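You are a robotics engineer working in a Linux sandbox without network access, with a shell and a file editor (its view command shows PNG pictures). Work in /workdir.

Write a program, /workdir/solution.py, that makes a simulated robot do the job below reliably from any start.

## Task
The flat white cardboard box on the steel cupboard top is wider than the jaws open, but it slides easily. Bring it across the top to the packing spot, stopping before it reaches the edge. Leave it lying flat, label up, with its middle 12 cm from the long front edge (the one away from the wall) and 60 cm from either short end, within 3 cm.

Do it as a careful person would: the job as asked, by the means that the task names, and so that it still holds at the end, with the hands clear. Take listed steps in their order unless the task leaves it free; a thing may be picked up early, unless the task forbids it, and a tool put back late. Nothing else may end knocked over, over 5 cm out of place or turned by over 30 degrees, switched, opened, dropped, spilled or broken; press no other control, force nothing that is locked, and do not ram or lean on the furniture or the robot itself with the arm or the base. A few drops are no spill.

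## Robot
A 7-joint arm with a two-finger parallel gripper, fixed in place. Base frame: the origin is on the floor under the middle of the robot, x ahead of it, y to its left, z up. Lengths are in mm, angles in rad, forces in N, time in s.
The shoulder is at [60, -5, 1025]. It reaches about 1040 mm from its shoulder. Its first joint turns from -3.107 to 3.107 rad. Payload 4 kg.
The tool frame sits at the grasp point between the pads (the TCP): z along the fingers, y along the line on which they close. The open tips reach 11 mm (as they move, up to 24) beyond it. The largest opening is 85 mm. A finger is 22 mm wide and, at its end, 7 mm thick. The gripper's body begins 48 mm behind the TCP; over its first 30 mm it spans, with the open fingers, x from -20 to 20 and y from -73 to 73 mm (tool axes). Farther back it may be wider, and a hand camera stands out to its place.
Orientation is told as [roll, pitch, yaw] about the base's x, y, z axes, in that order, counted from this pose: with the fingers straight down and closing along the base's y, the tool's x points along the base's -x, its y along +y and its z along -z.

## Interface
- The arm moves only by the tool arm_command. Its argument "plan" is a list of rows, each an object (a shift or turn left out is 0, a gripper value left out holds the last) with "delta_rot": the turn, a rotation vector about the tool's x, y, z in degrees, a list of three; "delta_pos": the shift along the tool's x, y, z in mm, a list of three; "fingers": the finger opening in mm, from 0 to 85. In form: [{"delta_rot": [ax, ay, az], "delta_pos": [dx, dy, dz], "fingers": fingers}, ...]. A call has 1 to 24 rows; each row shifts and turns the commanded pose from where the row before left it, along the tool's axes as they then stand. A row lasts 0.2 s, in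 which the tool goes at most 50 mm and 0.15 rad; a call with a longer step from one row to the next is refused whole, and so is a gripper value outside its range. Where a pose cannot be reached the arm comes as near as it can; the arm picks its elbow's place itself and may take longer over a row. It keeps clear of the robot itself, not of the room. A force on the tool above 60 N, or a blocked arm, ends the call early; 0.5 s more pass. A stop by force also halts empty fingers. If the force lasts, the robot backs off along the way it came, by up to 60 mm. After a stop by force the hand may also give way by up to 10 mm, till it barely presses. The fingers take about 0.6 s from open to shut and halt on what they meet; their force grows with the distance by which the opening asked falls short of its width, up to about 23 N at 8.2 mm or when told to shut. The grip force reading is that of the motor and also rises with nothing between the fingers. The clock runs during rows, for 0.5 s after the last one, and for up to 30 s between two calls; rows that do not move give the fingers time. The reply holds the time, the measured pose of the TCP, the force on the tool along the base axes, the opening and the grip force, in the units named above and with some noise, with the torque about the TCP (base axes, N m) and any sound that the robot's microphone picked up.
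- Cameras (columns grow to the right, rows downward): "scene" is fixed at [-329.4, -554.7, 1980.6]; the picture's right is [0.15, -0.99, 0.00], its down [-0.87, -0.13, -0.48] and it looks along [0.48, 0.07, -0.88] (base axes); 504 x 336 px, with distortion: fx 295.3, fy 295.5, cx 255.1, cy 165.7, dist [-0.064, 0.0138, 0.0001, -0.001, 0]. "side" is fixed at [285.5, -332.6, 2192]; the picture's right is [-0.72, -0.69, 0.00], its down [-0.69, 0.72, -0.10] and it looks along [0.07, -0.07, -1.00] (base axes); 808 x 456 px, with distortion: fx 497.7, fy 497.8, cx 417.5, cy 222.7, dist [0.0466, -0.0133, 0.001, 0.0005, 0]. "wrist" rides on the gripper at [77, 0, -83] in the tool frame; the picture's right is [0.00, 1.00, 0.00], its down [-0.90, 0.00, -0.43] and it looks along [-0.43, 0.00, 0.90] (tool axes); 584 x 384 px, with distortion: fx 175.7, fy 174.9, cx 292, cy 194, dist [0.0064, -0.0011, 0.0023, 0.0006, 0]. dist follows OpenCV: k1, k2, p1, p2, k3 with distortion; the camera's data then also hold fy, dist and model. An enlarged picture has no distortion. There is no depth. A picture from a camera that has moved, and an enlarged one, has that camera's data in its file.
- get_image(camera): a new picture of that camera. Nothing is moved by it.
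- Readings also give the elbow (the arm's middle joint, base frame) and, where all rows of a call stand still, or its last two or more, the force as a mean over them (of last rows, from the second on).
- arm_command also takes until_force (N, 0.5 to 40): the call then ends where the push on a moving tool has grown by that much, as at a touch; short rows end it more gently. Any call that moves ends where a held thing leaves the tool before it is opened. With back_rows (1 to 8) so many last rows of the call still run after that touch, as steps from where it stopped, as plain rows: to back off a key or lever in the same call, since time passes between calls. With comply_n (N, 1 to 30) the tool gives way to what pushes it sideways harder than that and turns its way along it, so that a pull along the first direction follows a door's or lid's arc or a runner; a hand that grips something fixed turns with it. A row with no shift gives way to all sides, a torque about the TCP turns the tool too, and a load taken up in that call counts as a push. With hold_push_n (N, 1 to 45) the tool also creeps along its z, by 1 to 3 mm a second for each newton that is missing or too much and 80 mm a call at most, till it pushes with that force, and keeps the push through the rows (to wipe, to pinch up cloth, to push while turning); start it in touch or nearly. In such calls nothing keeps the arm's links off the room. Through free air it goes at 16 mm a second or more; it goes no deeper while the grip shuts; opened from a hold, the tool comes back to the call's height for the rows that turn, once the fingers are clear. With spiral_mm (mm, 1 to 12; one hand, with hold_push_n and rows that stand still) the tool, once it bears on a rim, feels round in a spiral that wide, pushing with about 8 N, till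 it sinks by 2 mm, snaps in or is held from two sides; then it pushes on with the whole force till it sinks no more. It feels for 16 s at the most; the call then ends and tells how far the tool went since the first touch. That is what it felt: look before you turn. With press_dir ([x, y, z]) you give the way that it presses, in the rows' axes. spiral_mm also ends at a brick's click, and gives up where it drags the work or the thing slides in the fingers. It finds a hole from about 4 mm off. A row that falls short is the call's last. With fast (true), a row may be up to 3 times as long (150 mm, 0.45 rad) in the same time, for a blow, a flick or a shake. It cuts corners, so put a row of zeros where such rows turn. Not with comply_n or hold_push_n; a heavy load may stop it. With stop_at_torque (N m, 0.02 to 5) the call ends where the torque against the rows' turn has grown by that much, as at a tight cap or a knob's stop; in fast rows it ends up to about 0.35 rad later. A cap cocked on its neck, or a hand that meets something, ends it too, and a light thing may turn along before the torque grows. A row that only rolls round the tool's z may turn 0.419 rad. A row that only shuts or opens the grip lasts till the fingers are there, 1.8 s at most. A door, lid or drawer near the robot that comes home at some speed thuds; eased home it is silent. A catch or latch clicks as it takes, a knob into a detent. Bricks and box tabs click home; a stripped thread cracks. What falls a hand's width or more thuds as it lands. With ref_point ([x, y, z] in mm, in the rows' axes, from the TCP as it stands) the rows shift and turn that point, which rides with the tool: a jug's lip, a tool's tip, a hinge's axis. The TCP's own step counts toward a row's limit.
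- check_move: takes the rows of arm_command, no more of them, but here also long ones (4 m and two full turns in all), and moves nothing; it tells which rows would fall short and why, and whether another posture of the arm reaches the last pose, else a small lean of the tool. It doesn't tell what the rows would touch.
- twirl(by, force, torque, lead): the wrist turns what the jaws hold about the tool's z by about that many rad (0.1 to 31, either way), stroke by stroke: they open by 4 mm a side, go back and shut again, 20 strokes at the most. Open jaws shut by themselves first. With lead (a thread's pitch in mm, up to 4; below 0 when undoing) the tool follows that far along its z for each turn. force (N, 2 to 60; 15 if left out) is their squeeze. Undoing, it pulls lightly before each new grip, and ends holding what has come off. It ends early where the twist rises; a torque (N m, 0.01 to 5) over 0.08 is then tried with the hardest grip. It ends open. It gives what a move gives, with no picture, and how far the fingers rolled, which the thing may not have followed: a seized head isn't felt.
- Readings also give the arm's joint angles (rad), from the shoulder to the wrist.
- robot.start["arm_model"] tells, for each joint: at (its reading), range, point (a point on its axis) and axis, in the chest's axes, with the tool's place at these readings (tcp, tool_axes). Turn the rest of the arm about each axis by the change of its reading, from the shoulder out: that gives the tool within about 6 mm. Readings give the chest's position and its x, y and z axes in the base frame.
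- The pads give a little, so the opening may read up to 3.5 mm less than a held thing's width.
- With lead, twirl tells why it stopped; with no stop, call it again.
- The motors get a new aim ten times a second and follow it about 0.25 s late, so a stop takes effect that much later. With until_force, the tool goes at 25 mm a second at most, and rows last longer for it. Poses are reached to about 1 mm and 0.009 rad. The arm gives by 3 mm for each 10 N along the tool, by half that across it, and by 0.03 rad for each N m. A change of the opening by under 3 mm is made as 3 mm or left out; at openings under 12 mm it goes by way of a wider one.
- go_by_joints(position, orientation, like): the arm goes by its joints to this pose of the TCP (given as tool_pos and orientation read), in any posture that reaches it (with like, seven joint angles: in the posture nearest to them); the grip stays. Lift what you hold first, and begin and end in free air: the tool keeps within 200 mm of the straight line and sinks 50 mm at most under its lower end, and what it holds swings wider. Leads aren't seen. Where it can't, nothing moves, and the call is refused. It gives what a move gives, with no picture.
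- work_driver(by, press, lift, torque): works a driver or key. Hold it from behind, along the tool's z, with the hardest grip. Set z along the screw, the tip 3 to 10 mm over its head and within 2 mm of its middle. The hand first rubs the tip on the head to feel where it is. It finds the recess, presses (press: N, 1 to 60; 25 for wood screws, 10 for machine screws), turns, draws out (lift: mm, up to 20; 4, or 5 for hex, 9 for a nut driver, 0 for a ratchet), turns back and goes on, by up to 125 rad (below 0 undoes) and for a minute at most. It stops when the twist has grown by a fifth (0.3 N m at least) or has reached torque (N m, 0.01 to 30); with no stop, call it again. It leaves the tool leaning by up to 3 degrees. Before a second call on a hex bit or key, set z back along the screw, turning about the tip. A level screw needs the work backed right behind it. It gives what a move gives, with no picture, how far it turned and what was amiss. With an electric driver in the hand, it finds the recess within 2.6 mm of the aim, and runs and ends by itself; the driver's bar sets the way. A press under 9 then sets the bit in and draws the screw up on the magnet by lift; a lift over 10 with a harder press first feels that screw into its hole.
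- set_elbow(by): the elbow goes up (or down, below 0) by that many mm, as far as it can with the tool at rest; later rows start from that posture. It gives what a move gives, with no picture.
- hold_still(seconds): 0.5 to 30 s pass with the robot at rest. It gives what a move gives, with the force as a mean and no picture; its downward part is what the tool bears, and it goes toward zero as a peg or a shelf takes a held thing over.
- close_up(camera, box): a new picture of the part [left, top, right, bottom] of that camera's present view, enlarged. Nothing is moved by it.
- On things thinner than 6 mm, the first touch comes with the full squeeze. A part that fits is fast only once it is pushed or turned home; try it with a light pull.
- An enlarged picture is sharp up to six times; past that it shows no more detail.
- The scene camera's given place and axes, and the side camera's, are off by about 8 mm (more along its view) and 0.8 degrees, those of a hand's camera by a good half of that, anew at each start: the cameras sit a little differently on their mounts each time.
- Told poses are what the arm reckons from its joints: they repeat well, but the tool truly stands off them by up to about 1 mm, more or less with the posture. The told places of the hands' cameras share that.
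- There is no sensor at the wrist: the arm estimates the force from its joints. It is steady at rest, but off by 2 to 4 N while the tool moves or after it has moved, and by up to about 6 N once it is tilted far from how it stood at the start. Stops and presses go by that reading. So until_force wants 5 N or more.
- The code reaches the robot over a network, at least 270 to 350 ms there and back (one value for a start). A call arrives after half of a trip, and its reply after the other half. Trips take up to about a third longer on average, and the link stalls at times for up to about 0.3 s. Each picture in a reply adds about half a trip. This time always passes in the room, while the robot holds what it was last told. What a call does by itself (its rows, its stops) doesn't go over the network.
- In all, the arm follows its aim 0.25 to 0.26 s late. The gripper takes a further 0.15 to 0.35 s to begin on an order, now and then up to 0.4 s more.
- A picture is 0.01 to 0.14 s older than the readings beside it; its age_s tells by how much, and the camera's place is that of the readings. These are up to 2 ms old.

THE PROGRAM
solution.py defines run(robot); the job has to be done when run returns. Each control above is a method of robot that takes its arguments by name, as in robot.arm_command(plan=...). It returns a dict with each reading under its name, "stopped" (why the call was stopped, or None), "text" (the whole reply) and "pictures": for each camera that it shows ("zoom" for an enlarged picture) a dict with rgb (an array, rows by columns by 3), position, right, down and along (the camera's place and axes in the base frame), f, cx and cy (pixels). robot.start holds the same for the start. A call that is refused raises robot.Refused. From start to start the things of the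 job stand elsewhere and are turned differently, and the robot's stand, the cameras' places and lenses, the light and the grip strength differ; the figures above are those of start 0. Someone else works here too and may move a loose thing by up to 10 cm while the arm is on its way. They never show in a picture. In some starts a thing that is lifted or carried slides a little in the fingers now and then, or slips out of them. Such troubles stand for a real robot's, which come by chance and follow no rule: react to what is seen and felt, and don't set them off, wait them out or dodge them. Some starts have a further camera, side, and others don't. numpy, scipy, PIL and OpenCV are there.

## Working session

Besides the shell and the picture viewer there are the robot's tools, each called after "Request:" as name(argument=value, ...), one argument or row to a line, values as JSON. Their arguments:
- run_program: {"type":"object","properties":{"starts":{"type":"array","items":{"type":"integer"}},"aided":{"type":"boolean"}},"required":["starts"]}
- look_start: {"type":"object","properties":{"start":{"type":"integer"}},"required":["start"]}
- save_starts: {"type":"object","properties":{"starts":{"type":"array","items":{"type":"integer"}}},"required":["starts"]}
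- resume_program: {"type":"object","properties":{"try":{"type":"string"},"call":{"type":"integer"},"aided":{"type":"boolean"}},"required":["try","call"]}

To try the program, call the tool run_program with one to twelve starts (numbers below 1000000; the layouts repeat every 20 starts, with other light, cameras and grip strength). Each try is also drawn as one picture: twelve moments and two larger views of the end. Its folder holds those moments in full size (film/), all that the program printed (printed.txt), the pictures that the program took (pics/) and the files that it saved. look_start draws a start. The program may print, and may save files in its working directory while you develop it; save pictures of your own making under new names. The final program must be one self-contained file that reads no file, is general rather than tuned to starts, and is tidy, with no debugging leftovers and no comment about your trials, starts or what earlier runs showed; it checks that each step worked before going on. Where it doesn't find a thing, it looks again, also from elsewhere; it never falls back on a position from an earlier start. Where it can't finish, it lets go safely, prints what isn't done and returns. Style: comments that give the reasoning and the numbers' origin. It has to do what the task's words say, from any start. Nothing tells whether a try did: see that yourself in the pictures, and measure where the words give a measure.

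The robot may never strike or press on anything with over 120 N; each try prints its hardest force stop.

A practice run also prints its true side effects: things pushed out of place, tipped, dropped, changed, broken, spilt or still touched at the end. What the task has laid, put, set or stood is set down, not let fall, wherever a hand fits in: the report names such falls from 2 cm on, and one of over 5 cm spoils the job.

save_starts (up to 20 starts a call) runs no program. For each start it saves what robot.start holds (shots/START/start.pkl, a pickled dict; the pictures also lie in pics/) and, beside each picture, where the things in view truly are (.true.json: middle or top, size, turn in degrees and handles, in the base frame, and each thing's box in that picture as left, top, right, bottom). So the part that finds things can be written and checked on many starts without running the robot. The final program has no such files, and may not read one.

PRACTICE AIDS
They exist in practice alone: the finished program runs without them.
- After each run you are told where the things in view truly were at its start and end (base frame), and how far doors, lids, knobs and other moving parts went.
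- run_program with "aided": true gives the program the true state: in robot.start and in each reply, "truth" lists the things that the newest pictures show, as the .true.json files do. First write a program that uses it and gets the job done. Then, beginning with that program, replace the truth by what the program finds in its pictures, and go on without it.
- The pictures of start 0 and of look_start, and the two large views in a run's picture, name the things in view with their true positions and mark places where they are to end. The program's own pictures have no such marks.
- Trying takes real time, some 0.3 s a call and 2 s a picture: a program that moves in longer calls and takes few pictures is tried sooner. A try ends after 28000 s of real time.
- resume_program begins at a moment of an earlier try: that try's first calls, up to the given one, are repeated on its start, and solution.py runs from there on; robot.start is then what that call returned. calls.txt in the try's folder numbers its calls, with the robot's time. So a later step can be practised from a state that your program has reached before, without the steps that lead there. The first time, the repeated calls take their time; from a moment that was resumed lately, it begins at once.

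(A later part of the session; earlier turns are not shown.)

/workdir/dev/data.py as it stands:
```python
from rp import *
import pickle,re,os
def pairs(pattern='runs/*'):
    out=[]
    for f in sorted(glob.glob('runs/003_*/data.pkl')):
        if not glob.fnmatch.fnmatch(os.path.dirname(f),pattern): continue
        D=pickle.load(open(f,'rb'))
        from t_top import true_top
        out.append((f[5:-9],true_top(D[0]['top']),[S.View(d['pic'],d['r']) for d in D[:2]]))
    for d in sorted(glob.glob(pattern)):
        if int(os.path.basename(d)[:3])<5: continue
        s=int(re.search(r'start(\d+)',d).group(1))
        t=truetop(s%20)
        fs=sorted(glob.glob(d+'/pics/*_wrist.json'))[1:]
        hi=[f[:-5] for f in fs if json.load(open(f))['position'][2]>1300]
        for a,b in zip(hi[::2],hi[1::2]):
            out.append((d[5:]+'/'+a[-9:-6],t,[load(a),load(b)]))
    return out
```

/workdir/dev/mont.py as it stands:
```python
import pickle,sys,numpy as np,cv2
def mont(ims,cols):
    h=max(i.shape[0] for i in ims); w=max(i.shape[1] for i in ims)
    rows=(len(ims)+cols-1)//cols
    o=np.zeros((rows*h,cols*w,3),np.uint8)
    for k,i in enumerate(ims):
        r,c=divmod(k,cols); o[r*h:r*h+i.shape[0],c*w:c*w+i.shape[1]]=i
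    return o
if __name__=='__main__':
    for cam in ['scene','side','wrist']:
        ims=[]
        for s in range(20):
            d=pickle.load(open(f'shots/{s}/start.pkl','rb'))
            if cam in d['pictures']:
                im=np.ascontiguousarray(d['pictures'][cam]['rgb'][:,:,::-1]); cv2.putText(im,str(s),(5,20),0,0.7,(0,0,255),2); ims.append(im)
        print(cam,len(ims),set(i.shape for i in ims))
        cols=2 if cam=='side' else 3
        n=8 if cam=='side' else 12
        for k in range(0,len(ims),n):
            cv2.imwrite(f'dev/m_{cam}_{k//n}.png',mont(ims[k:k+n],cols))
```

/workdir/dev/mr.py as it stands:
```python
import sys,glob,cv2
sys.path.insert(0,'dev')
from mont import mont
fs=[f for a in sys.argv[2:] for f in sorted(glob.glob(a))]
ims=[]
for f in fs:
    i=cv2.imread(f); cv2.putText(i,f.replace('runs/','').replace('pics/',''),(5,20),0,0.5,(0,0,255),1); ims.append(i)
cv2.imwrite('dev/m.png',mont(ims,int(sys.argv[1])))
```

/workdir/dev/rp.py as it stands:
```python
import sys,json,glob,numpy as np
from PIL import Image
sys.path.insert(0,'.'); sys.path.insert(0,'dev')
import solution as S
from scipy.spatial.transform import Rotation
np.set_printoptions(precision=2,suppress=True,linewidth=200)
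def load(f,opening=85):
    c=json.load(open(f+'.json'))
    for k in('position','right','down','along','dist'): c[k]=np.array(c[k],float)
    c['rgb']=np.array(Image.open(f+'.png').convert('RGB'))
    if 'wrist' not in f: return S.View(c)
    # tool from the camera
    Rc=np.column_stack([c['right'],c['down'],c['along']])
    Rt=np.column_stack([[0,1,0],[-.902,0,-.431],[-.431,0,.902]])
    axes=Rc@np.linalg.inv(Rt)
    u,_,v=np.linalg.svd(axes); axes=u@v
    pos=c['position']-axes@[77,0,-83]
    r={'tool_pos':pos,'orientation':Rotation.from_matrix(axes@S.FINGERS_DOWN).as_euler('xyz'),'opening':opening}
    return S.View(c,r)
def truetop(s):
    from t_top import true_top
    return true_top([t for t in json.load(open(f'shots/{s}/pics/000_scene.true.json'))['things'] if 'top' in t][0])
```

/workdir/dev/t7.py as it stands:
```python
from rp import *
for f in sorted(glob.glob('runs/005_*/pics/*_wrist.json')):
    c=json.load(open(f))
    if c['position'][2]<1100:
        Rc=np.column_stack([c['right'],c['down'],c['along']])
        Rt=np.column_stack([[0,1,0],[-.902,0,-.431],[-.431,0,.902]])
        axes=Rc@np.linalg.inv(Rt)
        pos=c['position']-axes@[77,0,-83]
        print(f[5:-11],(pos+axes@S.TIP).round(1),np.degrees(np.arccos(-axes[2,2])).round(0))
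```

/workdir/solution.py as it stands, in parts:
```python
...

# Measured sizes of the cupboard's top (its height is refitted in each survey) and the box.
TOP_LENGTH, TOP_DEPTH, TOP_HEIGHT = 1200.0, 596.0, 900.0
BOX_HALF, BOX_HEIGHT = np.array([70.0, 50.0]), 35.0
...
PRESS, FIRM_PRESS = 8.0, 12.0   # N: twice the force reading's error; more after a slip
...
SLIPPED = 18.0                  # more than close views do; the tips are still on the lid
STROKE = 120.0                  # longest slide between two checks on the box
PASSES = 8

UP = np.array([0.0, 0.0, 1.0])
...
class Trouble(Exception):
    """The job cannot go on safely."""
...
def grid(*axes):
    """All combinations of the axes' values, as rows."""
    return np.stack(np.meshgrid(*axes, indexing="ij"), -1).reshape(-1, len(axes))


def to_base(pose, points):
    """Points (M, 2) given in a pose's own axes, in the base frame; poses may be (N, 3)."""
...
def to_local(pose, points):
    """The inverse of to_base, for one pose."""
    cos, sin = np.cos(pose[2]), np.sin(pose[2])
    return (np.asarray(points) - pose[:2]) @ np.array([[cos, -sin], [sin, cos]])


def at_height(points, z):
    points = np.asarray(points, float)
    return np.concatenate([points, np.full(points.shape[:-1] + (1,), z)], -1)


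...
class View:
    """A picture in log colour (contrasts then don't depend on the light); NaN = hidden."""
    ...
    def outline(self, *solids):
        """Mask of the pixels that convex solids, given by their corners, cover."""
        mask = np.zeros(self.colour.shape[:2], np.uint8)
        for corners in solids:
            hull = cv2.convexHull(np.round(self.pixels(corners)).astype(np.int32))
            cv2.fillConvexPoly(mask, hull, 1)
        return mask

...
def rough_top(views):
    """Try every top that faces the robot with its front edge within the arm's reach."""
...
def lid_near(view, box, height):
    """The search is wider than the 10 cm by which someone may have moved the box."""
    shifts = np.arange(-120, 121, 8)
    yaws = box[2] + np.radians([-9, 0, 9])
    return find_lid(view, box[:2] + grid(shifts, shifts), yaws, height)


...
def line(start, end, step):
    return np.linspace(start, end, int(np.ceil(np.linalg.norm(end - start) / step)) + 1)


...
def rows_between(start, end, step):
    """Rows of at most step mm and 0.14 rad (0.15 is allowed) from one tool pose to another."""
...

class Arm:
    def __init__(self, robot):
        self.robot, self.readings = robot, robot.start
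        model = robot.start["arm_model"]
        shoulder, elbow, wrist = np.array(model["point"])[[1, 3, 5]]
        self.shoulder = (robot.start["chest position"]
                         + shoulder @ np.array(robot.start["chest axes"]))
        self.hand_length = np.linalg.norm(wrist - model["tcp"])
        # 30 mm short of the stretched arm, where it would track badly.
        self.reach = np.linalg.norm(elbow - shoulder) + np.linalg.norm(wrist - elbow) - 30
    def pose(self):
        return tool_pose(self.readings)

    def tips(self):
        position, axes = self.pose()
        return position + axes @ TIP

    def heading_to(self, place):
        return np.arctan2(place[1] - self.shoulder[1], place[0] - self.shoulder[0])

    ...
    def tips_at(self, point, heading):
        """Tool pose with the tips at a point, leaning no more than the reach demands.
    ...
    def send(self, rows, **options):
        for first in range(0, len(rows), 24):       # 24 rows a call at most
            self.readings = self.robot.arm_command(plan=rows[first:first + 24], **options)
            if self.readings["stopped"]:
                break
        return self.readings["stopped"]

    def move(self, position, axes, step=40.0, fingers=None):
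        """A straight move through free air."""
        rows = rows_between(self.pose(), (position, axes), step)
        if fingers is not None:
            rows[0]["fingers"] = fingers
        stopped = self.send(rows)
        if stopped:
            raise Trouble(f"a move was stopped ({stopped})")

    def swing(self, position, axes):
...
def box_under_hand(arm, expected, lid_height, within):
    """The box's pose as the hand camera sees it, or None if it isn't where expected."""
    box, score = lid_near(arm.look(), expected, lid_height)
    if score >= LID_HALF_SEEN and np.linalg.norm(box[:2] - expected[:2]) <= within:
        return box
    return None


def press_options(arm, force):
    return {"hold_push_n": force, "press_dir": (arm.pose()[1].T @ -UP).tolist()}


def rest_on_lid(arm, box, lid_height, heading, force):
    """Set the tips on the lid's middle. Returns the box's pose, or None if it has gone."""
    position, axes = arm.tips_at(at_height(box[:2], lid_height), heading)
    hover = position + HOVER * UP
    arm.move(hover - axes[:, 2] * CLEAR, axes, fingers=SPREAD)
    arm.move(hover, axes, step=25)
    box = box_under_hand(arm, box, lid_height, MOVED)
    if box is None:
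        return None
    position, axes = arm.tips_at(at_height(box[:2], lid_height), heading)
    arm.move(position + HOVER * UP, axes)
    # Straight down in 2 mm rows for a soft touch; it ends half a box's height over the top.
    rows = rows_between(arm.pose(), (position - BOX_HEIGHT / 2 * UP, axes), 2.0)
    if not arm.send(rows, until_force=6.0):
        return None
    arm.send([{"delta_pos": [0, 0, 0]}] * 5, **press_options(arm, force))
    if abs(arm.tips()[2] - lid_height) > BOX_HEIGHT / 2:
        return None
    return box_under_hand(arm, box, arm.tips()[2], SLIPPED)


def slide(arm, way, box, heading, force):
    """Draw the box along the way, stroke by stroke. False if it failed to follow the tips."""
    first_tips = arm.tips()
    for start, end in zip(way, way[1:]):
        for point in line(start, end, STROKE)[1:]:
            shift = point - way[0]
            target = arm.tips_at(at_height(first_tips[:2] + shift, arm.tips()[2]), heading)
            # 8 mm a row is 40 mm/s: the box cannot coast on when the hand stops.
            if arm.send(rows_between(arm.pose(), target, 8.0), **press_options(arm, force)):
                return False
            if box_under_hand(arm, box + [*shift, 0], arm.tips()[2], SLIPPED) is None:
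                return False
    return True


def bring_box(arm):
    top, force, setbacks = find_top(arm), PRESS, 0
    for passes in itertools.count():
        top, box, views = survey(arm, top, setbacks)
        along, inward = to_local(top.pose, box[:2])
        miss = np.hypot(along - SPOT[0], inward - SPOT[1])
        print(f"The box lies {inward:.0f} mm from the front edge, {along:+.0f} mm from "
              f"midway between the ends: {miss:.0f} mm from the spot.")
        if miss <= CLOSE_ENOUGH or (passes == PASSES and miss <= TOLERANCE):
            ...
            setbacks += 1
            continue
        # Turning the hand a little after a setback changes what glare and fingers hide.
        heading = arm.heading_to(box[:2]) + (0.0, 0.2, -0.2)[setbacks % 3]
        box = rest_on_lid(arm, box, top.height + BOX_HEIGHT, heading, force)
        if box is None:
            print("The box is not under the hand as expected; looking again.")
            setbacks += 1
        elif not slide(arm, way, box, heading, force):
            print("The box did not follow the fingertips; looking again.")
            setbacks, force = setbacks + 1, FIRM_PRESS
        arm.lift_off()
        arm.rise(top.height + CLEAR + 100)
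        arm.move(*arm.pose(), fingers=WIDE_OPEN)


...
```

```bash
cd /workdir && python3 - <<'E'
s=open('solution.py').read()
def rep(a,b):
    global s
    assert s.count(a)==1,(s.count(a),a)
    s=s.replace(a,b)
rep("# Measured sizes of the cupboard's top (its height is refitted in each survey) and the box.",
    "# Measured sizes of the cupboard's top and the box; a touch on the lid refines the height.")
rep('''    def move(self, position, axes, step=40.0, fingers=None):
        """A straight move through free air."""
        rows = rows_between(self.pose(), (position, axes), step)
        if fingers is not None:
            rows[0]["fingers"] = fingers
        stopped = self.send(rows)
        if stopped:
            raise Trouble(f"a move was stopped ({stopped})")
''','''    def move(self, position, axes, step=40.0, fingers=None, **options):
        """A straight move through free air."""
        for _ in range(RESUMES):
            rows = rows_between(self.pose(), (position, axes), step)
            if fingers is not None:
                rows[0]["fingers"] = fingers
            stopped = self.send(rows, **options)
            if not only_parted(stopped):
                break
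        if stopped:
            raise Trouble(f"a move was stopped ({stopped})")
''')
rep('''class Arm:
''','''def only_parted(stopped):
    """The robot takes a box under both tips for a held thing, and stops when they part.

    The box rests on the top all the while, so this stop is no reason to give up the move.
    """
    return "left the tool" in (stopped or "")


class Arm:
''')
rep('''PASSES = 8
''','''PASSES = 8                      # one does as a rule; the rest are for setbacks
RESUMES = 4                     # calls that one move may take if it is cut short
''')
rep('''    arm.move(hover, axes, step=25)
''','''    arm.move(hover, axes, step=25, until_force=15.0)    # in case something has come between
''')
a=s.index('def slide('); b=s.index('def bring_box')
s=s[:a]+'''def slide(arm, way, box, heading, force):
    """Draw the box along the way, stroke by stroke. Returns what went wrong, or None."""
    first_tips = arm.tips()[:2]
    for point in np.concatenate([line(a, b, STROKE)[1:] for a, b in zip(way, way[1:])]):
        for _ in range(RESUMES):
            target = arm.tips_at(at_height(first_tips + point - way[0], arm.tips()[2]), heading)
            # 8 mm a row is 40 mm/s: the box cannot coast on when the hand stops.
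            stopped = arm.send(rows_between(arm.pose(), target, 8.0), **press_options(arm, force))
            expected = box + [*(arm.tips()[:2] - first_tips), 0]
            if box_under_hand(arm, expected, arm.tips()[2], SLIPPED) is None:
                return "The box is not seen to follow the fingertips"
            if not only_parted(stopped):
                break
        if stopped:
            return f"The slide was cut short ({stopped})"
    return None


'''+s[b:]
rep('''        elif not slide(arm, way, box, heading, force):
            print("The box did not follow the fingertips; looking again.")
            setbacks, force = setbacks + 1, FIRM_PRESS
''','''        else:
            top = top._replace(height=arm.tips()[2] - BOX_HEIGHT)
            mishap = slide(arm, way, box, heading, force)
            if mishap:
                print(f"{mishap}; looking again.")
                setbacks, force = setbacks + 1, FIRM_PRESS
''')
open('solution.py','w').write(s)
E
python3 -c "import solution"; cat > dev/t8.py <<'E'
# score of the best top where there is none: pictures turned upside down / top painted out
from data import *
import cv2,pickle
for s in(0,3,10,18):
    d=pickle.load(open(f'shots/{s}/start.pkl','rb')); t=truetop(s)
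    o=[]
    for cams in(['scene','wrist','side'],['scene','wrist']):
        vs=[S.View(d['pictures'][c],d if c=='wrist' else None) for c in cams]
        for v in vs:
            c=S.to_base(t,S.grid([-680,680],[-80,680]))
            m=v.outline(S.at_height(c,900),S.at_height(c,1100))
            v.colour[m>0]=np.nan
        o.append(round(S.rough_top(vs)[1],2))
    print(s,o,flush=True)
E
OMP_NUM_THREADS=1 python3 dev/t8.py
```

```text
0 [0.32, 0.36]
3 [0.33, 0.36]
10 [0.28, 0.3]
18 [0.3, 0.3]
```

Request:
run_program(
  starts=[100,101,102,103,104,105,106,107,108,109],
)

```text
start 100: the program ran to its end; ended at 70 s after 23 calls; force stops 0; side effects: none; picture: runs/006_start100/film.png
truly, at the start (base frame, mm): sample box middle [402.0, -431.0, 917.0], turned -135.0 degrees; supply cupboard top top [444.0, -656.0, 900.0], turned -135.0 degrees; sample scale tare button middle [575.0, -214.0, 919.0], slid to -0.0 (shut 0.0, open 2.0); sample scale middle [675.0, -236.0, 909.0], turned -135.0 degrees
truly, at the end (base frame, mm): sample box middle [324.0, -533.0, 917.0], turned -136.0 degrees; supply cupboard top top [444.0, -656.0, 900.0], turned -135.0 degrees; sample scale tare button middle [575.0, -214.0, 919.0], slid to -0.0 (shut 0.0, open 2.0)
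truly, parts that move: sample scale tare button slides from 0 (shut) to 2 (open) mm: -0 at the start, -0 to -0 on the way, -0 at the end
The box lies 103 mm from the front edge, -130 mm from midway between the ends: 131 mm from the spot.
The box lies 122 mm from the front edge, -3 mm from midway between the ends: 4 mm from the spot.
Done: the box lies at the packing spot and the hand is clear.

start 101: the program ran to its end; ended at 67 s after 23 calls; force stops 0; side effects: none; picture: runs/006_start101/film.png
truly, at the start (base frame, mm): sample box middle [360.0, -645.0, 917.0], turned -135.0 degrees; supply cupboard top top [374.0, -656.0, 900.0], turned -135.0 degrees
truly, at the end (base frame, mm): sample box middle [254.0, -534.0, 917.0], turned -135.0 degrees; supply cupboard top top [374.0, -656.0, 900.0], turned -135.0 degrees; sample scale tare button middle [504.0, -214.0, 919.0], slid to -0.0 (shut 0.0, open 2.0)
truly, parts that move: sample scale tare button slides from 0 (shut) to 2 (open) mm: -0 at the start, -0 to -0 on the way, -0 at the end
The box lies 276 mm from the front edge, +3 mm from midway between the ends: 156 mm from the spot.
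The box lies 123 mm from the front edge, -3 mm from midway between the ends: 4 mm from the spot.
Done: the box lies at the packing spot and the hand is clear.

start 102: the program ran to its end; ended at 65 s after 21 calls; force stops 0; side effects: none; picture: runs/006_start102/film.png
truly, at the start (base frame, mm): sample box middle [371.0, -471.0, 917.0], turned -135.0 degrees; supply cupboard top top [409.0, -621.0, 900.0], turned -135.0 degrees; sample scale tare button middle [540.0, -179.0, 919.0], slid to -0.0 (shut 0.0, open 2.0); sample scale middle [639.0, -201.0, 909.0], turned -135.0 degrees
truly, at the end (base frame, mm): sample box middle [291.0, -498.0, 917.0], turned -136.0 degrees; supply cupboard top top [409.0, -621.0, 900.0], turned -135.0 degrees; sample scale tare button middle [540.0, -179.0, 919.0], slid to -0.0 (shut 0.0, open 2.0)
truly, parts that move: sample scale tare button slides from 0 (shut) to 2 (open) mm: -0 at the start, -0 to -0 on the way, -0 at the end
The box lies 163 mm from the front edge, -79 mm from midway between the ends: 90 mm from the spot.
The box lies 124 mm from the front edge, -5 mm from midway between the ends: 7 mm from the spot.
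Done: the box lies at the packing spot and the hand is clear.

start 103: the program ran to its end; ended at 108 s after 37 calls; force stops 0; side effects: none; picture: runs/006_start103/film.png
truly, at the start (base frame, mm): sample box middle [504.0, -522.0, 917.0], turned -135.0 degrees; supply cupboard top top [515.0, -656.0, 900.0], turned -135.0 degrees
truly, at the end (base frame, mm): sample box middle [394.0, -533.0, 917.0], turned -135.0 degrees; supply cupboard top top [515.0, -656.0, 900.0], turned -135.0 degrees; sample scale tare button middle [646.0, -214.0, 919.0], slid to -0.0 (shut 0.0, open 2.0)
truly, parts that move: sample scale tare button slides from 0 (shut) to 2 (open) mm: -0 at the start, -0 to -0 on the way, -0 at the end
The box lies 180 mm from the front edge, -85 mm from midway between the ends: 104 mm from the spot.
The box lies 132 mm from the front edge, -2 mm from midway between the ends: 12 mm from the spot.
The box lies 122 mm from the front edge, -2 mm from midway between the ends: 3 mm from the spot.
Done: the box lies at the packing spot and the hand is clear.

start 104: the program ran to its end; ended at 113 s after 37 calls; force stops 0; side effects: none; picture: runs/006_start104/film.png
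truly, at the start (base frame, mm): sample box middle [470.0, -342.0, 917.0], turned -135.0 degrees; supply cupboard top top [480.0, -621.0, 900.0], turned -135.0 degrees; sample scale tare button middle [610.0, -179.0, 919.0], slid to -0.0 (shut 0.0, open 2.0); sample scale middle [710.0, -201.0, 909.0], turned -135.0 degrees
truly, at the end (base frame, mm): sample box middle [361.0, -494.0, 917.0], turned -140.0 degrees; supply cupboard top top [480.0, -621.0, 900.0], turned -135.0 degrees; sample scale tare button middle [610.0, -179.0, 919.0], slid to -0.0 (shut 0.0, open 2.0)
truly, parts that move: sample scale tare button slides from 0 (shut) to 2 (open) mm: -0 at the start, -0 to -0 on the way, -0 at the end
The box lies 91 mm from the front edge, -192 mm from midway between the ends: 194 mm from the spot.
The box is not under the hand as expected; looking again.
The box lies 152 mm from the front edge, -177 mm from midway between the ends: 180 mm from the spot.
The box lies 119 mm from the front edge, -6 mm from midway between the ends: 6 mm from the spot.
Done: the box lies at the packing spot and the hand is clear.

start 105: the program ran to its end; ended at 69 s after 23 calls; force stops 0; side effects: none; picture: runs/006_start105/film.png
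truly, at the start (base frame, mm): sample box middle [487.0, -315.0, 917.0], turned -135.0 degrees; supply cupboard top top [480.0, -621.0, 900.0], turned -135.0 degrees; sample scale tare button middle [610.0, -179.0, 919.0], slid to -0.0 (shut 0.0, open 2.0); sample scale middle [710.0, -201.0, 909.0], turned -135.0 degrees
truly, at the end (base frame, mm): sample box middle [354.0, -494.0, 917.0], turned -139.0 degrees; supply cupboard top top [480.0, -621.0, 900.0], turned -135.0 degrees; sample scale tare button middle [610.0, -179.0, 919.0], slid to -0.0 (shut 0.0, open 2.0)
truly, parts that move: sample scale tare button slides from 0 (shut) to 2 (open) mm: -0 at the start, -0 to -0 on the way, -0 at the end; left supply cupboard sliding door slides from 0 (shut) to 440 (open) mm: 0 at the start, 0 to 0 on the way, 0 at the end
The box lies 86 mm from the front edge, -227 mm from midway between the ends: 229 mm from the spot.
The box lies 119 mm from the front edge, -2 mm from midway between the ends: 2 mm from the spot.
Done: the box lies at the packing spot and the hand is clear.

start 106: the program ran to its end; ended at 68 s after 23 calls; force stops 0; side effects: none; picture: runs/006_start106/film.png
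truly, at the start (base frame, mm): sample box middle [488.0, -461.0, 917.0], turned -135.0 degrees; supply cupboard top top [444.0, -656.0, 900.0], turned -135.0 degrees
truly, at the end (base frame, mm): sample box middle [331.0, -534.0, 917.0], turned -136.0 degrees; supply cupboard top top [444.0, -656.0, 900.0], turned -135.0 degrees; sample scale tare button middle [575.0, -214.0, 919.0], slid to -0.0 (shut 0.0, open 2.0)
truly, parts that move: sample scale tare button slides from 0 (shut) to 2 (open) mm: -0 at the start, -0 to -0 on the way, -0 at the end
The box lies 183 mm from the front edge, -168 mm from midway between the ends: 179 mm from the spot.
The box lies 124 mm from the front edge, -7 mm from midway between the ends: 8 mm from the spot.
Done: the box lies at the packing spot and the hand is clear.

start 107: the program ran to its end; ended at 71 s after 23 calls; force stops 0; side effects: none; picture: runs/006_start107/film.png
truly, at the start (base frame, mm): sample box middle [507.0, -536.0, 917.0], turned -135.0 degrees; supply cupboard top top [480.0, -621.0, 900.0], turned -135.0 degrees; sample scale tare button middle [610.0, -179.0, 919.0], slid to -0.0 (shut 0.0, open 2.0); sample scale middle [710.0, -201.0, 909.0], turned -135.0 degrees
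truly, at the end (base frame, mm): sample box middle [361.0, -500.0, 917.0], turned -135.0 degrees; supply cupboard top top [480.0, -621.0, 900.0], turned -135.0 degrees; sample scale tare button middle [610.0, -179.0, 919.0], slid to -0.0 (shut 0.0, open 2.0)
truly, parts that move: sample scale tare button slides from 0 (shut) to 2 (open) mm: -0 at the start, -0 to -0 on the way, -0 at the end
The box lies 248 mm from the front edge, -78 mm from midway between the ends: 150 mm from the spot.
The box lies 124 mm from the front edge, -2 mm from midway between the ends: 5 mm from the spot.
Done: the box lies at the packing spot and the hand is clear.

start 108: the program ran to its end; ended at 64 s after 21 calls; force stops 0; side effects: none; picture: runs/006_start108/film.png
truly, at the start (base frame, mm): sample box middle [317.0, -632.0, 917.0], turned -135.0 degrees; supply cupboard top top [373.0, -656.0, 900.0], turned -135.0 degrees
truly, at the end (base frame, mm): sample box middle [255.0, -542.0, 917.0], turned -135.0 degrees; supply cupboard top top [373.0, -656.0, 900.0], turned -135.0 degrees; sample scale tare button middle [504.0, -214.0, 919.0], slid to -0.0 (shut 0.0, open 2.0)
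truly, parts that move: sample scale tare button slides from 0 (shut) to 2 (open) mm: -0 at the start, -0 to -0 on the way, -0 at the end
The box lies 231 mm from the front edge, +21 mm from midway between the ends: 113 mm from the spot.
The box lies 126 mm from the front edge, +1 mm from midway between the ends: 6 mm from the spot.
Done: the box lies at the packing spot and the hand is clear.

start 109: the program ran to its end; ended at 104 s after 33 calls; force stops 0; side effects: none; picture: runs/006_start109/film.png
truly, at the start (base frame, mm): sample box middle [368.0, -407.0, 917.0], turned -135.0 degrees; supply cupboard top top [444.0, -585.0, 900.0], turned -135.0 degrees
truly, at the end (base frame, mm): sample box middle [321.0, -457.0, 917.0], turned -137.0 degrees; supply cupboard top top [444.0, -585.0, 900.0], turned -135.0 degrees; sample scale tare button middle [575.0, -143.0, 919.0], slid to -0.0 (shut 0.0, open 2.0)
truly, parts that move: sample scale tare button slides from 0 (shut) to 2 (open) mm: -0 at the start, -0 to -0 on the way, -0 at the end
The box lies 117 mm from the front edge, -72 mm from midway between the ends: 72 mm from the spot.
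The box is not under the hand as expected; looking again.
The box lies 100 mm from the front edge, -159 mm from midway between the ends: 160 mm from the spot.
The box lies 118 mm from the front edge, -3 mm from midway between the ends: 4 mm from the spot.
Done: the box lies at the packing spot and the hand is clear.
```

View /workdir/runs/006_start104/film.png

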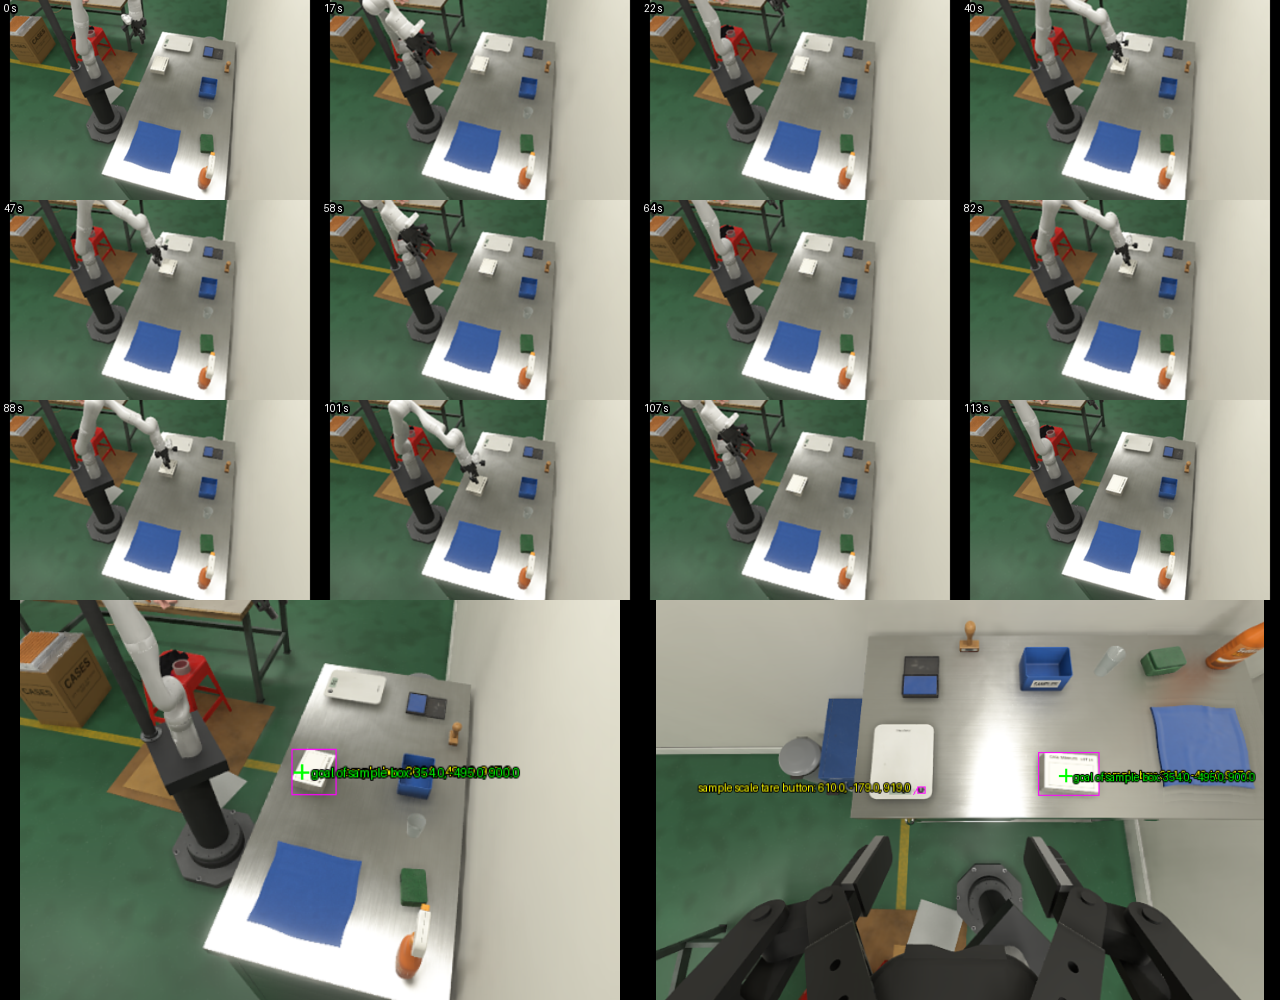

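```bash
cd /workdir && python3 dev/mr.py 4 'runs/006_start104/pics/0[0-3]*_wrist.png' 'runs/006_start109/pics/0[0-2]*_wrist.png'; cat runs/006_start104/calls.txt | tr '\n' ';'
```

```text
1 6.9 s arm_command;2 16.8 s go_by_joints;3 17.1 s get_image;4 21.7 s go_by_joints;5 22.0 s get_image;6 33.6 s arm_command;7 40.4 s arm_command;8 40.7 s get_image;9 42.0 s arm_command;10 46.9 s arm_command;11 48.7 s arm_command;12 49.0 s get_image;13 51.2 s arm_command;14 53.0 s arm_command;15 54.6 s arm_command;16 58.3 s go_by_joints;17 58.6 s get_image;18 64.0 s go_by_joints;19 64.3 s get_image;20 74.8 s arm_command;21 82.4 s arm_command;22 82.7 s get_image;23 84.0 s arm_command;24 88.5 s arm_command;25 90.3 s arm_command;26 90.6 s get_image;27 94.1 s arm_command;28 94.4 s get_image;29 98.0 s arm_command;30 98.3 s get_image;31 100.6 s arm_command;32 103.2 s arm_command;33 104.6 s arm_command;34 106.8 s go_by_joints;35 107.1 s get_image;36 112.5 s go_by_joints;37 112.8 s get_image;
```

View /workdir/dev/m.png

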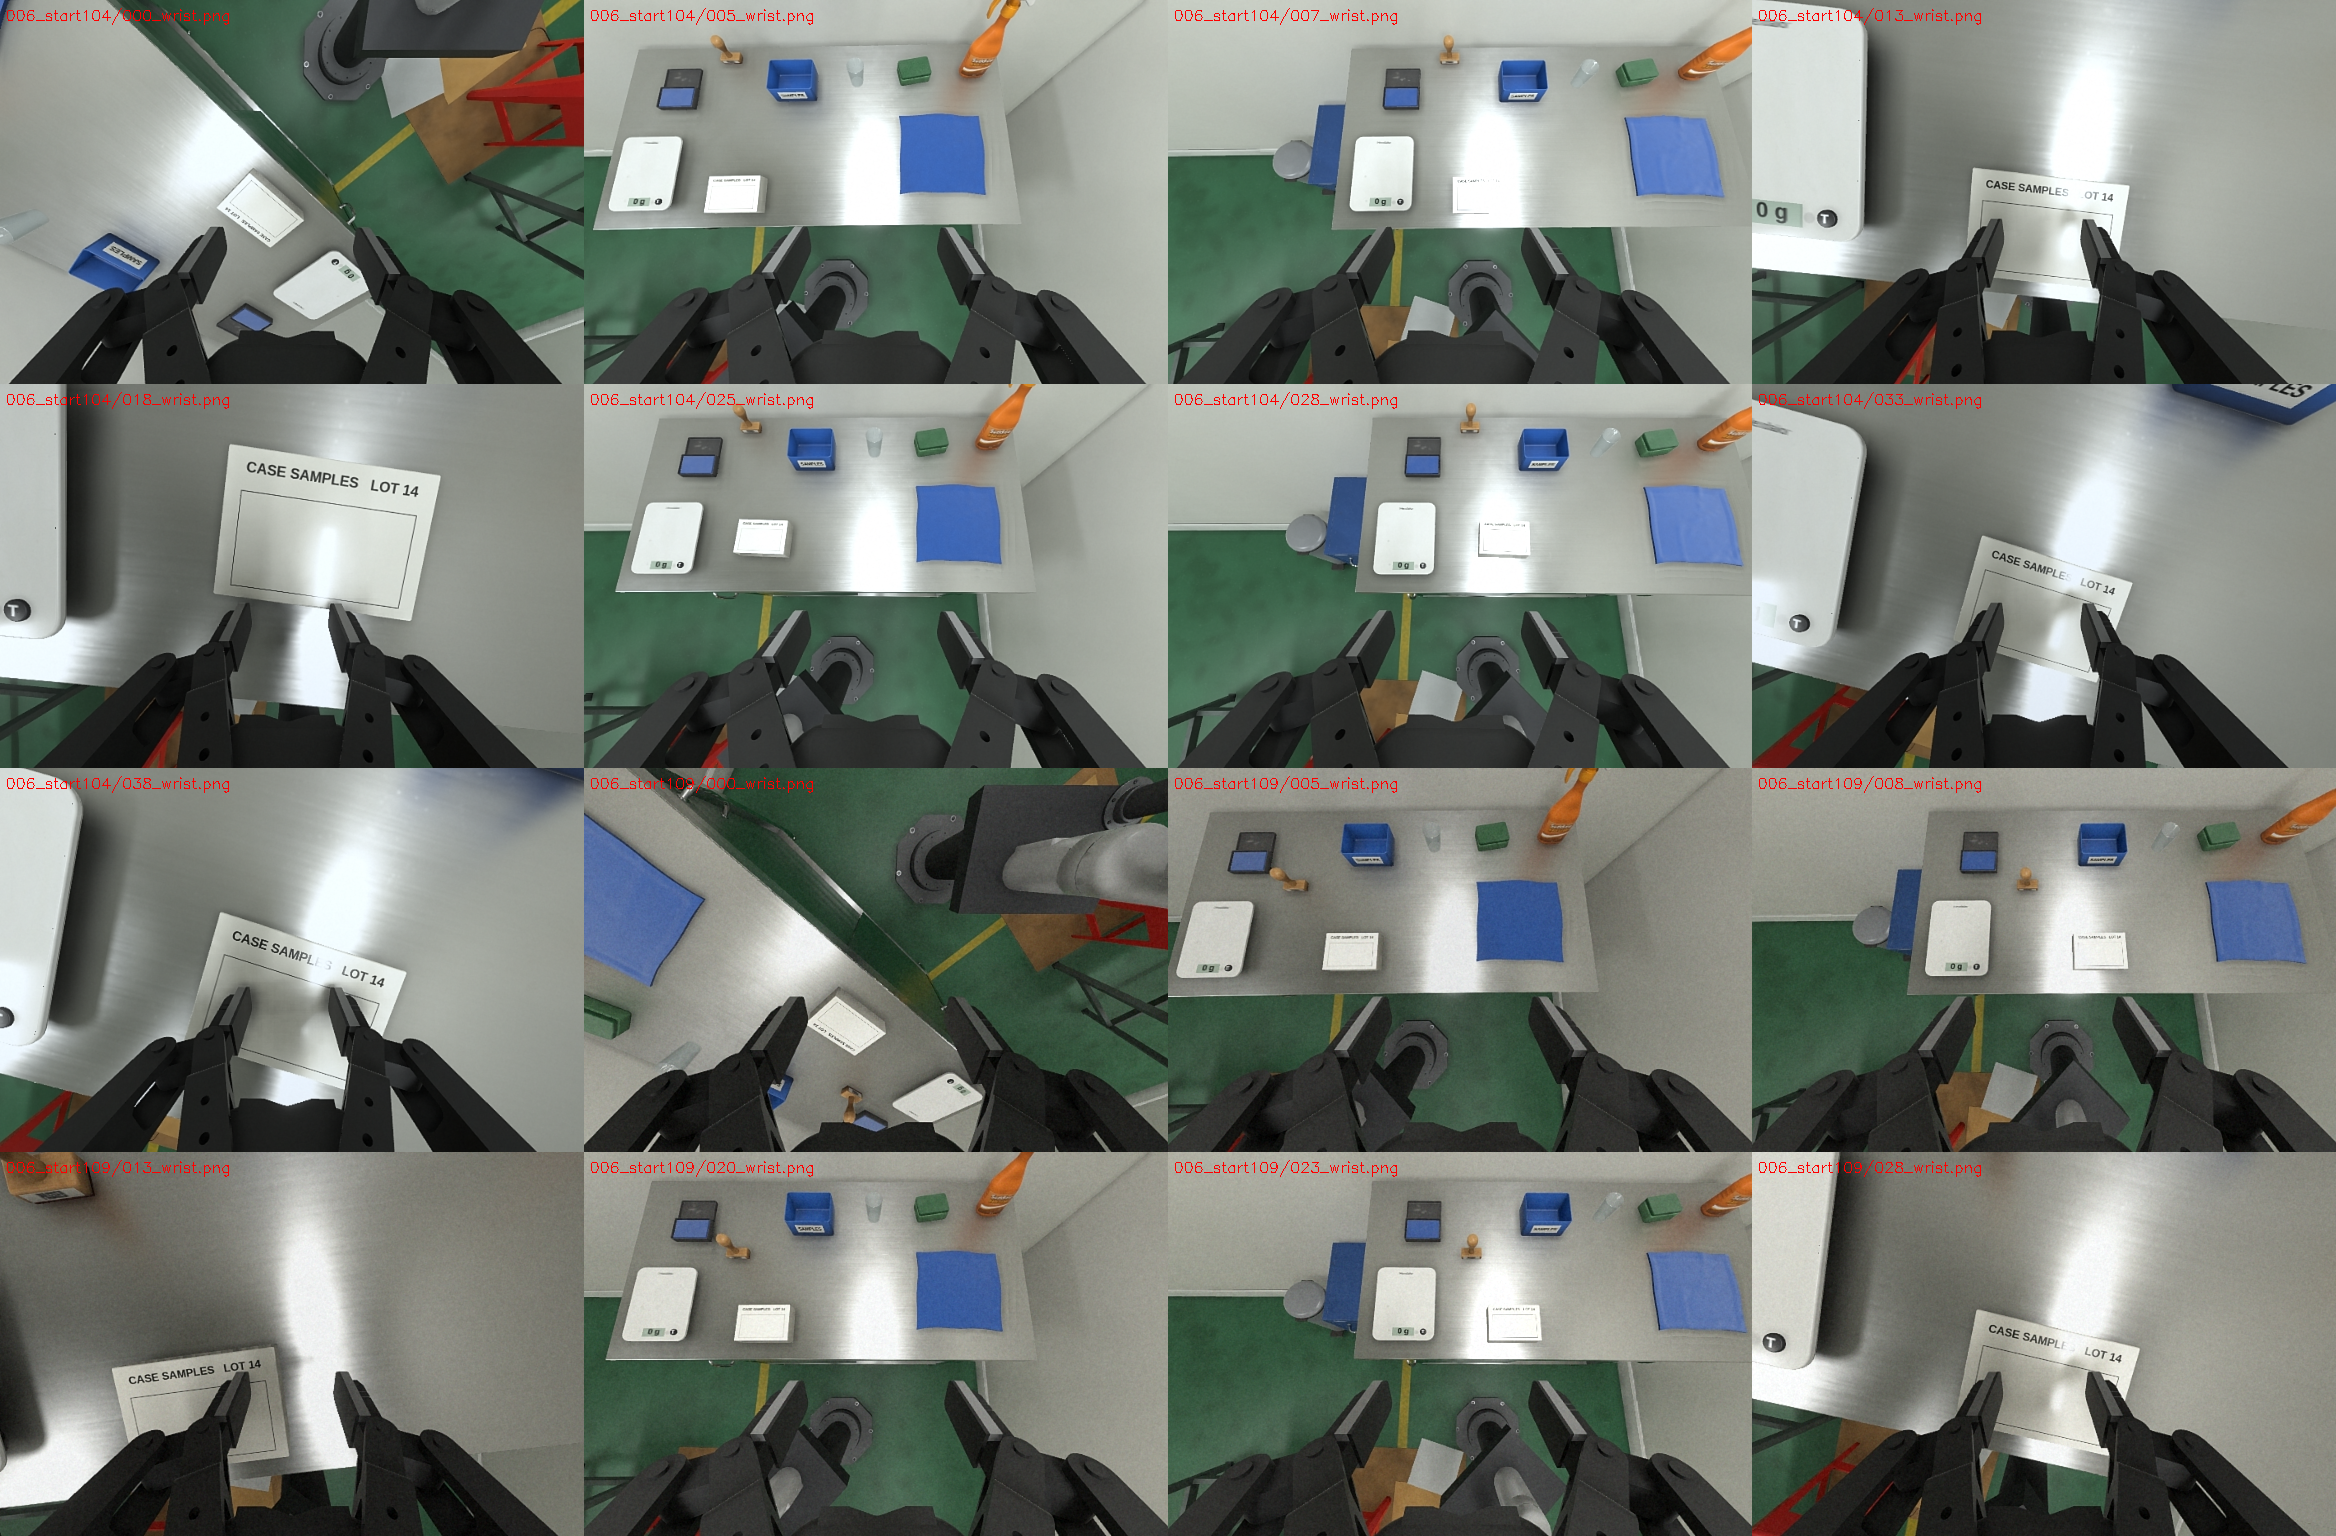

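```bash
cd /workdir && sed -i "s#'runs/005_\*/pics/\*_wrist.json'#sys.argv[1]+'/pics/*_wrist.json'#" dev/t7.py && python3 dev/t7.py 'runs/006_start104'; python3 dev/t7.py 'runs/006_start103'; ls runs/006_start104/film; cat > dev/t9.py <<'E'
from rp import *
import re
for d in sorted(glob.glob(sys.argv[1])):
    for f in sorted(glob.glob(d+'/pics/*_wrist.json')):
        c=json.load(open(f))
        if c['position'][2]<1150:
            v=load(f[:-5],55)
            Rc=np.column_stack([c['right'],c['down'],c['along']])
            Rt=np.column_stack([[0,1,0],[-.902,0,-.431],[-.431,0,.902]])
            axes=Rc@np.linalg.inv(Rt); tips=c['position']-axes@[77,0,-83]+axes@S.TIP
            b,s=S.lid_near(v,np.r_[tips[:2],np.radians(-135)],935)
            print(f[5:-11],tips.round(0),(b[:2]-tips[:2]).round(0),np.degrees(b[2]).round(0),round(s,2),flush=True)
E
OMP_NUM_THREADS=1 python3 dev/t9.py 'runs/006_*'
```

```text
006_start104/pics/013 [ 474.4 -343.3  965.8] 20.0
006_start104/pics/018 [ 471.4 -340.1  929.7] 20.0
006_start104/pics/033 [ 505.5 -398.   965.4] 20.0
006_start104/pics/038 [ 506.5 -395.2  934.7] 20.0
006_start104/pics/041 [ 432.8 -446.2  934.9] 20.0
006_start104/pics/043 [ 357.6 -496.2  934.7] 20.0
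006_start103/pics/012 [ 493.  -515.6  965.9] 20.0
006_start103/pics/017 [ 501.8 -521.5  934.1] 20.0
006_start103/pics/020 [ 399.6 -539.8  934.2] 20.0
006_start103/pics/034 [ 400.2 -538.5  963.6] 20.0
006_start103/pics/039 [ 399.2 -538.6  934.3] 20.0
006_start103/pics/041 [ 390.6 -533.2  934.3] 21.0
00_0s.png
01_17s.png
02_22s.png
03_40s.png
04_47s.png
05_58s.png
06_64s.png
07_82s.png
08_88s.png
09_101s.png
10_107s.png
11_113s.png
006_start100/pics/012 [ 404. -443.  965.] [1. 5.] -135.0 0.62
006_start100/pics/017 [ 405. -438.  935.] [-2.  0.] -135.0 0.66
006_start100/pics/020 [ 367. -490.  935.] [-1.  0.] -135.0 0.62
006_start100/pics/022 [ 323. -543.  935.] [-0.  2.] -135.0 0.64
006_start101/pics/012 [ 354. -642.  965.] [3. 0.] -136.0 0.64
006_start101/pics/017 [ 356. -644.  935.] [-0. -0.] -137.0 0.61
006_start101/pics/020 [ 305. -590.  934.] [1. 0.] -137.0 0.61
006_start101/pics/022 [ 248. -532.  934.] [1. 0.] -137.0 0.62
006_start102/pics/013 [ 373. -473.  965.] [-2. -0.] -135.0 0.63
006_start102/pics/018 [ 371. -474.  934.] [-1.  1.] -135.0 0.58
006_start102/pics/021 [ 288. -501.  934.] [2. 2.] -136.0 0.65
006_start103/pics/012 [ 493. -516.  966.] [ 8. -6.] -136.0 0.62
006_start103/pics/017 [ 502. -522.  934.] [-2. -1.] -135.0 0.62
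006_start103/pics/020 [ 400. -540.  934.] [-0. -0.] -137.0 0.62
006_start103/pics/034 [ 400. -539.  964.] [ 0. -0.] -136.0 0.63
006_start103/pics/039 [ 399. -539.  934.] [-1. -2.] -136.0 0.65
006_start103/pics/041 [ 391. -533.  934.] [-0. -0.] -136.0 0.62
006_start104/pics/013 [ 474. -343.  966.] [-3.  3.] -137.0 0.62
006_start104/pics/018 [ 471. -340.  930.] [ 35. -55.] -137.0 0.8
006_start104/pics/033 [ 506. -398.  965.] [1. 3.] -137.0 0.62
006_start104/pics/038 [ 506. -395.  935.] [0. 2.] -139.0 0.57
006_start104/pics/041 [ 433. -446.  935.] [2. 2.] -140.0 0.61
006_start104/pics/043 [ 358. -496.  935.] [6. 5.] -142.0 0.62
006_start105/pics/013 [ 490. -313.  964.] [-2.  1.] -137.0 0.58
006_start105/pics/018 [ 487. -311.  934.] [5. 1.] -137.0 0.56
006_start105/pics/021 [ 421. -404.  934.] [6. 3.] -137.0 0.58
006_start105/pics/023 [ 351. -495.  934.] [11.  9.] -137.0 0.56
006_start106/pics/012 [ 482. -454.  965.] [ 1. -6.] -133.0 0.59
006_start106/pics/017 [ 482. -460.  934.] [ 1. -0.] -134.0 0.53
006_start106/pics/020 [ 402. -499.  934.] [5. 4.] -136.0 0.57
006_start106/pics/022 [ 320. -536.  934.] [6. 5.] -135.0 0.6
006_start107/pics/013 [ 503. -534.  965.] [ 1. -3.] -135.0 0.59
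006_start107/pics/018 [ 505. -536.  934.] [0. 0.] -134.0 0.59
006_start107/pics/021 [ 435. -519.  934.] [1. 0.] -133.0 0.6
006_start107/pics/023 [ 358. -500.  934.] [ 3. -0.] -134.0 0.62
006_start108/pics/013 [ 309. -628.  964.] [ 4. -5.] -137.0 0.59
006_start108/pics/018 [ 314. -634.  934.] [-1.  0.] -136.0 0.52
006_start108/pics/021 [ 253. -543.  934.] [-0.  1.] -133.0 0.54
006_start109/pics/013 [ 373. -407.  965.] [46. 75.] -133.0 0.63
006_start109/pics/028 [ 421. -337.  965.] [-5.  2.] -135.0 0.54
006_start109/pics/033 [ 418. -336.  934.] [3. 5.] -137.0 0.57
006_start109/pics/036 [ 372. -397.  934.] [7. 9.] -134.0 0.55
006_start109/pics/038 [ 319. -463.  934.] [ 6. 10.] -139.0 0.56
```

```bash
cd /workdir && python3 - <<'E'
s=open('solution.py').read()
def rep(a,b):
    global s
    assert s.count(a)==1,(s.count(a),a)
    s=s.replace(a,b)
rep('''    if not arm.send(rows, until_force=6.0):
        return None
    arm.send([{"delta_pos": [0, 0, 0]}] * 5, **press_options(arm, force))
    if abs(arm.tips()[2] - lid_height) > BOX_HEIGHT / 2:
        return None
    return box_under_hand(arm, box, arm.tips()[2], SLIPPED)
''','''    touched = arm.send(rows, until_force=6.0)   # just over the force reading's error
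    if not touched or abs(arm.tips()[2] - lid_height) > BOX_HEIGHT / 2:
        return None
    # The box may have been moved meanwhile, and a press on its rim could flick it away.
    box = box_under_hand(arm, box, arm.tips()[2], SLIPPED)
    if box is not None:
        arm.send([{"delta_pos": [0, 0, 0]}] * 5, **press_options(arm, force))
    return box
''')
open('solution.py','w').write(s)
E
cat > dev/t10.py <<'E'
from rp import *
import pickle
class R: pass
for s in range(20):
    d=pickle.load(open(f'shots/{s}/start.pkl','rb')); r=R(); r.start=d
    arm=S.Arm(r); t=truetop(s); b=None
    for c in('scene','side','wrist'):
        for th in json.load(open(f'shots/{s}/pics/000_{c}.true.json'))['things']:
            if th.get('name')=='sample box' or 'box' in str(th.get('name')): b=np.array(th['middle'][:2])
    if b is None: print(s,'none'); continue
    dist=np.linalg.norm(b-arm.shoulder[:2]); out=[]
    for extra in(0,50,100):
        p=b+(b-arm.shoulder[:2])/dist*extra
        try: pos,ax=arm.tips_at(np.r_[p,935],arm.heading_to(p)); out.append(round(np.degrees(np.arccos(-ax[2,2]))))
        except S.Trouble: out.append(None)
    print(s,S.to_local(t,b).round(),round(dist),out,round(arm.reach),round(arm.hand_length),arm.shoulder.round())
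E
python3 dev/t10.py
```

```text
Traceback (most recent call last):
  File "/workdir/dev/t10.py", line 9, in <module>
    if th.get('name')=='sample box' or 'box' in str(th.get('name')): b=np.array(th['middle'][:2])
                                                                                ~~^^^^^^^^^^
KeyError: 'middle'
```

```bash
cd /workdir && sed -i "s/if th.get('name')=='sample box' or 'box' in str(th.get('name')):/if th.get('name')=='sample box' and 'middle' in th:/" dev/t10.py && python3 dev/t10.py
```

```text
0 none
1 none
2 none
3 none
4 none
5 none
6 none
7 none
8 none
9 none
10 none
11 none
12 none
13 none
14 none
15 none
16 none
17 none
18 none
19 none
```

```bash
cd /workdir && head -c 900 shots/0/pics/000_side.true.json
```

```text
{"time_s": 0.0, "things": [{"name": "sample box", "centre": [403.0, -430.0, 917.0], "size": [140.0, 100.0, 35.0], "yaw": -135.0, "tilt": 0, "foot_top_z": [900.0, 935.0], "box": [389, 192, 445, 233]}, {"name": "supply cupboard top", "top": [444.0, -656.0, 900.0], "size": [1190.0, 576.0], "yaw": -135.0}, {"name": "sample scale tare button", "centre": [575.0, -214.0, 919.0], "handles": [[575.0, -214.0, 921.0]], "moves": "slides", "axis": [0.0, 0.0, -1.0], "now": -0.0, "shut_open": [0.0, 2.0], "box": [306, 224, 313, 231]}, {"name": "sample scale", "centre": [675.0, -236.0, 909.0], "size": [170.0, 220.0, 18.0], "yaw": -135.0, "tilt": 0, "foot_top_z": [900.0, 918.0], "box": [255, 152, 322, 238]}]}
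```

```bash
cd /workdir && sed -i "s/'middle'/'centre'/g" dev/t10.py && python3 dev/t10.py
```

```text
0 [-131.  109.] 546 [20, 20, 20] 705 310 [  60.   -5. 1025.]
1 [  2. 280.] 708 [20, 20, 28] 705 310 [  58.   -5. 1025.]
2 [-79. 165.] 562 [20, 20, 20] 705 310 [  57.   -4. 1025.]
3 [-87. 195.] 688 [20, 20, 25] 705 310 [  55.   -1. 1025.]
4 [-190.   94.] 537 [20, 20, 20] 705 310 [  55.   -2. 1025.]
5 [-221.   87.] 533 [20, 20, 20] 705 310 [  55.   -2. 1024.]
6 [-169.  191.] 628 [20, 20, 20] 705 310 [  57.   -4. 1025.]
7 [-79. 257.] 695 [20, 20, 26] 705 310 [  59.   -5. 1025.]
8 [ 23. 241.] 684 [20, 20, 24] 705 310 [  55.   -0. 1025.]
9 [-72. 118.] 505 [20, 20, 20] 705 310 [  61.   -5. 1025.]
10 [-272.  450.] 852 [35, 44, 54] 705 310 [  54.    0. 1025.]
11 [-246.  258.] 652 [20, 20, 20] 705 310 [  58.   -5. 1025.]
12 [-59. 292.] 740 [20, 25, 33] 705 310 [  56.   -4. 1025.]
13 [-167.  158.] 598 [20, 20, 20] 705 310 [  55.   -2. 1025.]
14 [-149.   88.] 523 [20, 20, 20] 705 310 [  60.   -5. 1025.]
15 [  9. 193.] 663 [20, 20, 21] 705 310 [  55.   -1. 1025.]
16 [-167.  148.] 592 [20, 20, 20] 705 310 [  55.   -2. 1025.]
17 [-94. 170.] 611 [20, 20, 20] 705 310 [  60.   -6. 1025.]
18 [-98. 111.] 610 [20, 20, 20] 705 310 [  55.    1. 1025.]
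19 [-28. 246.] 714 [20, 21, 29] 705 310 [  58.   -5. 1025.]
```

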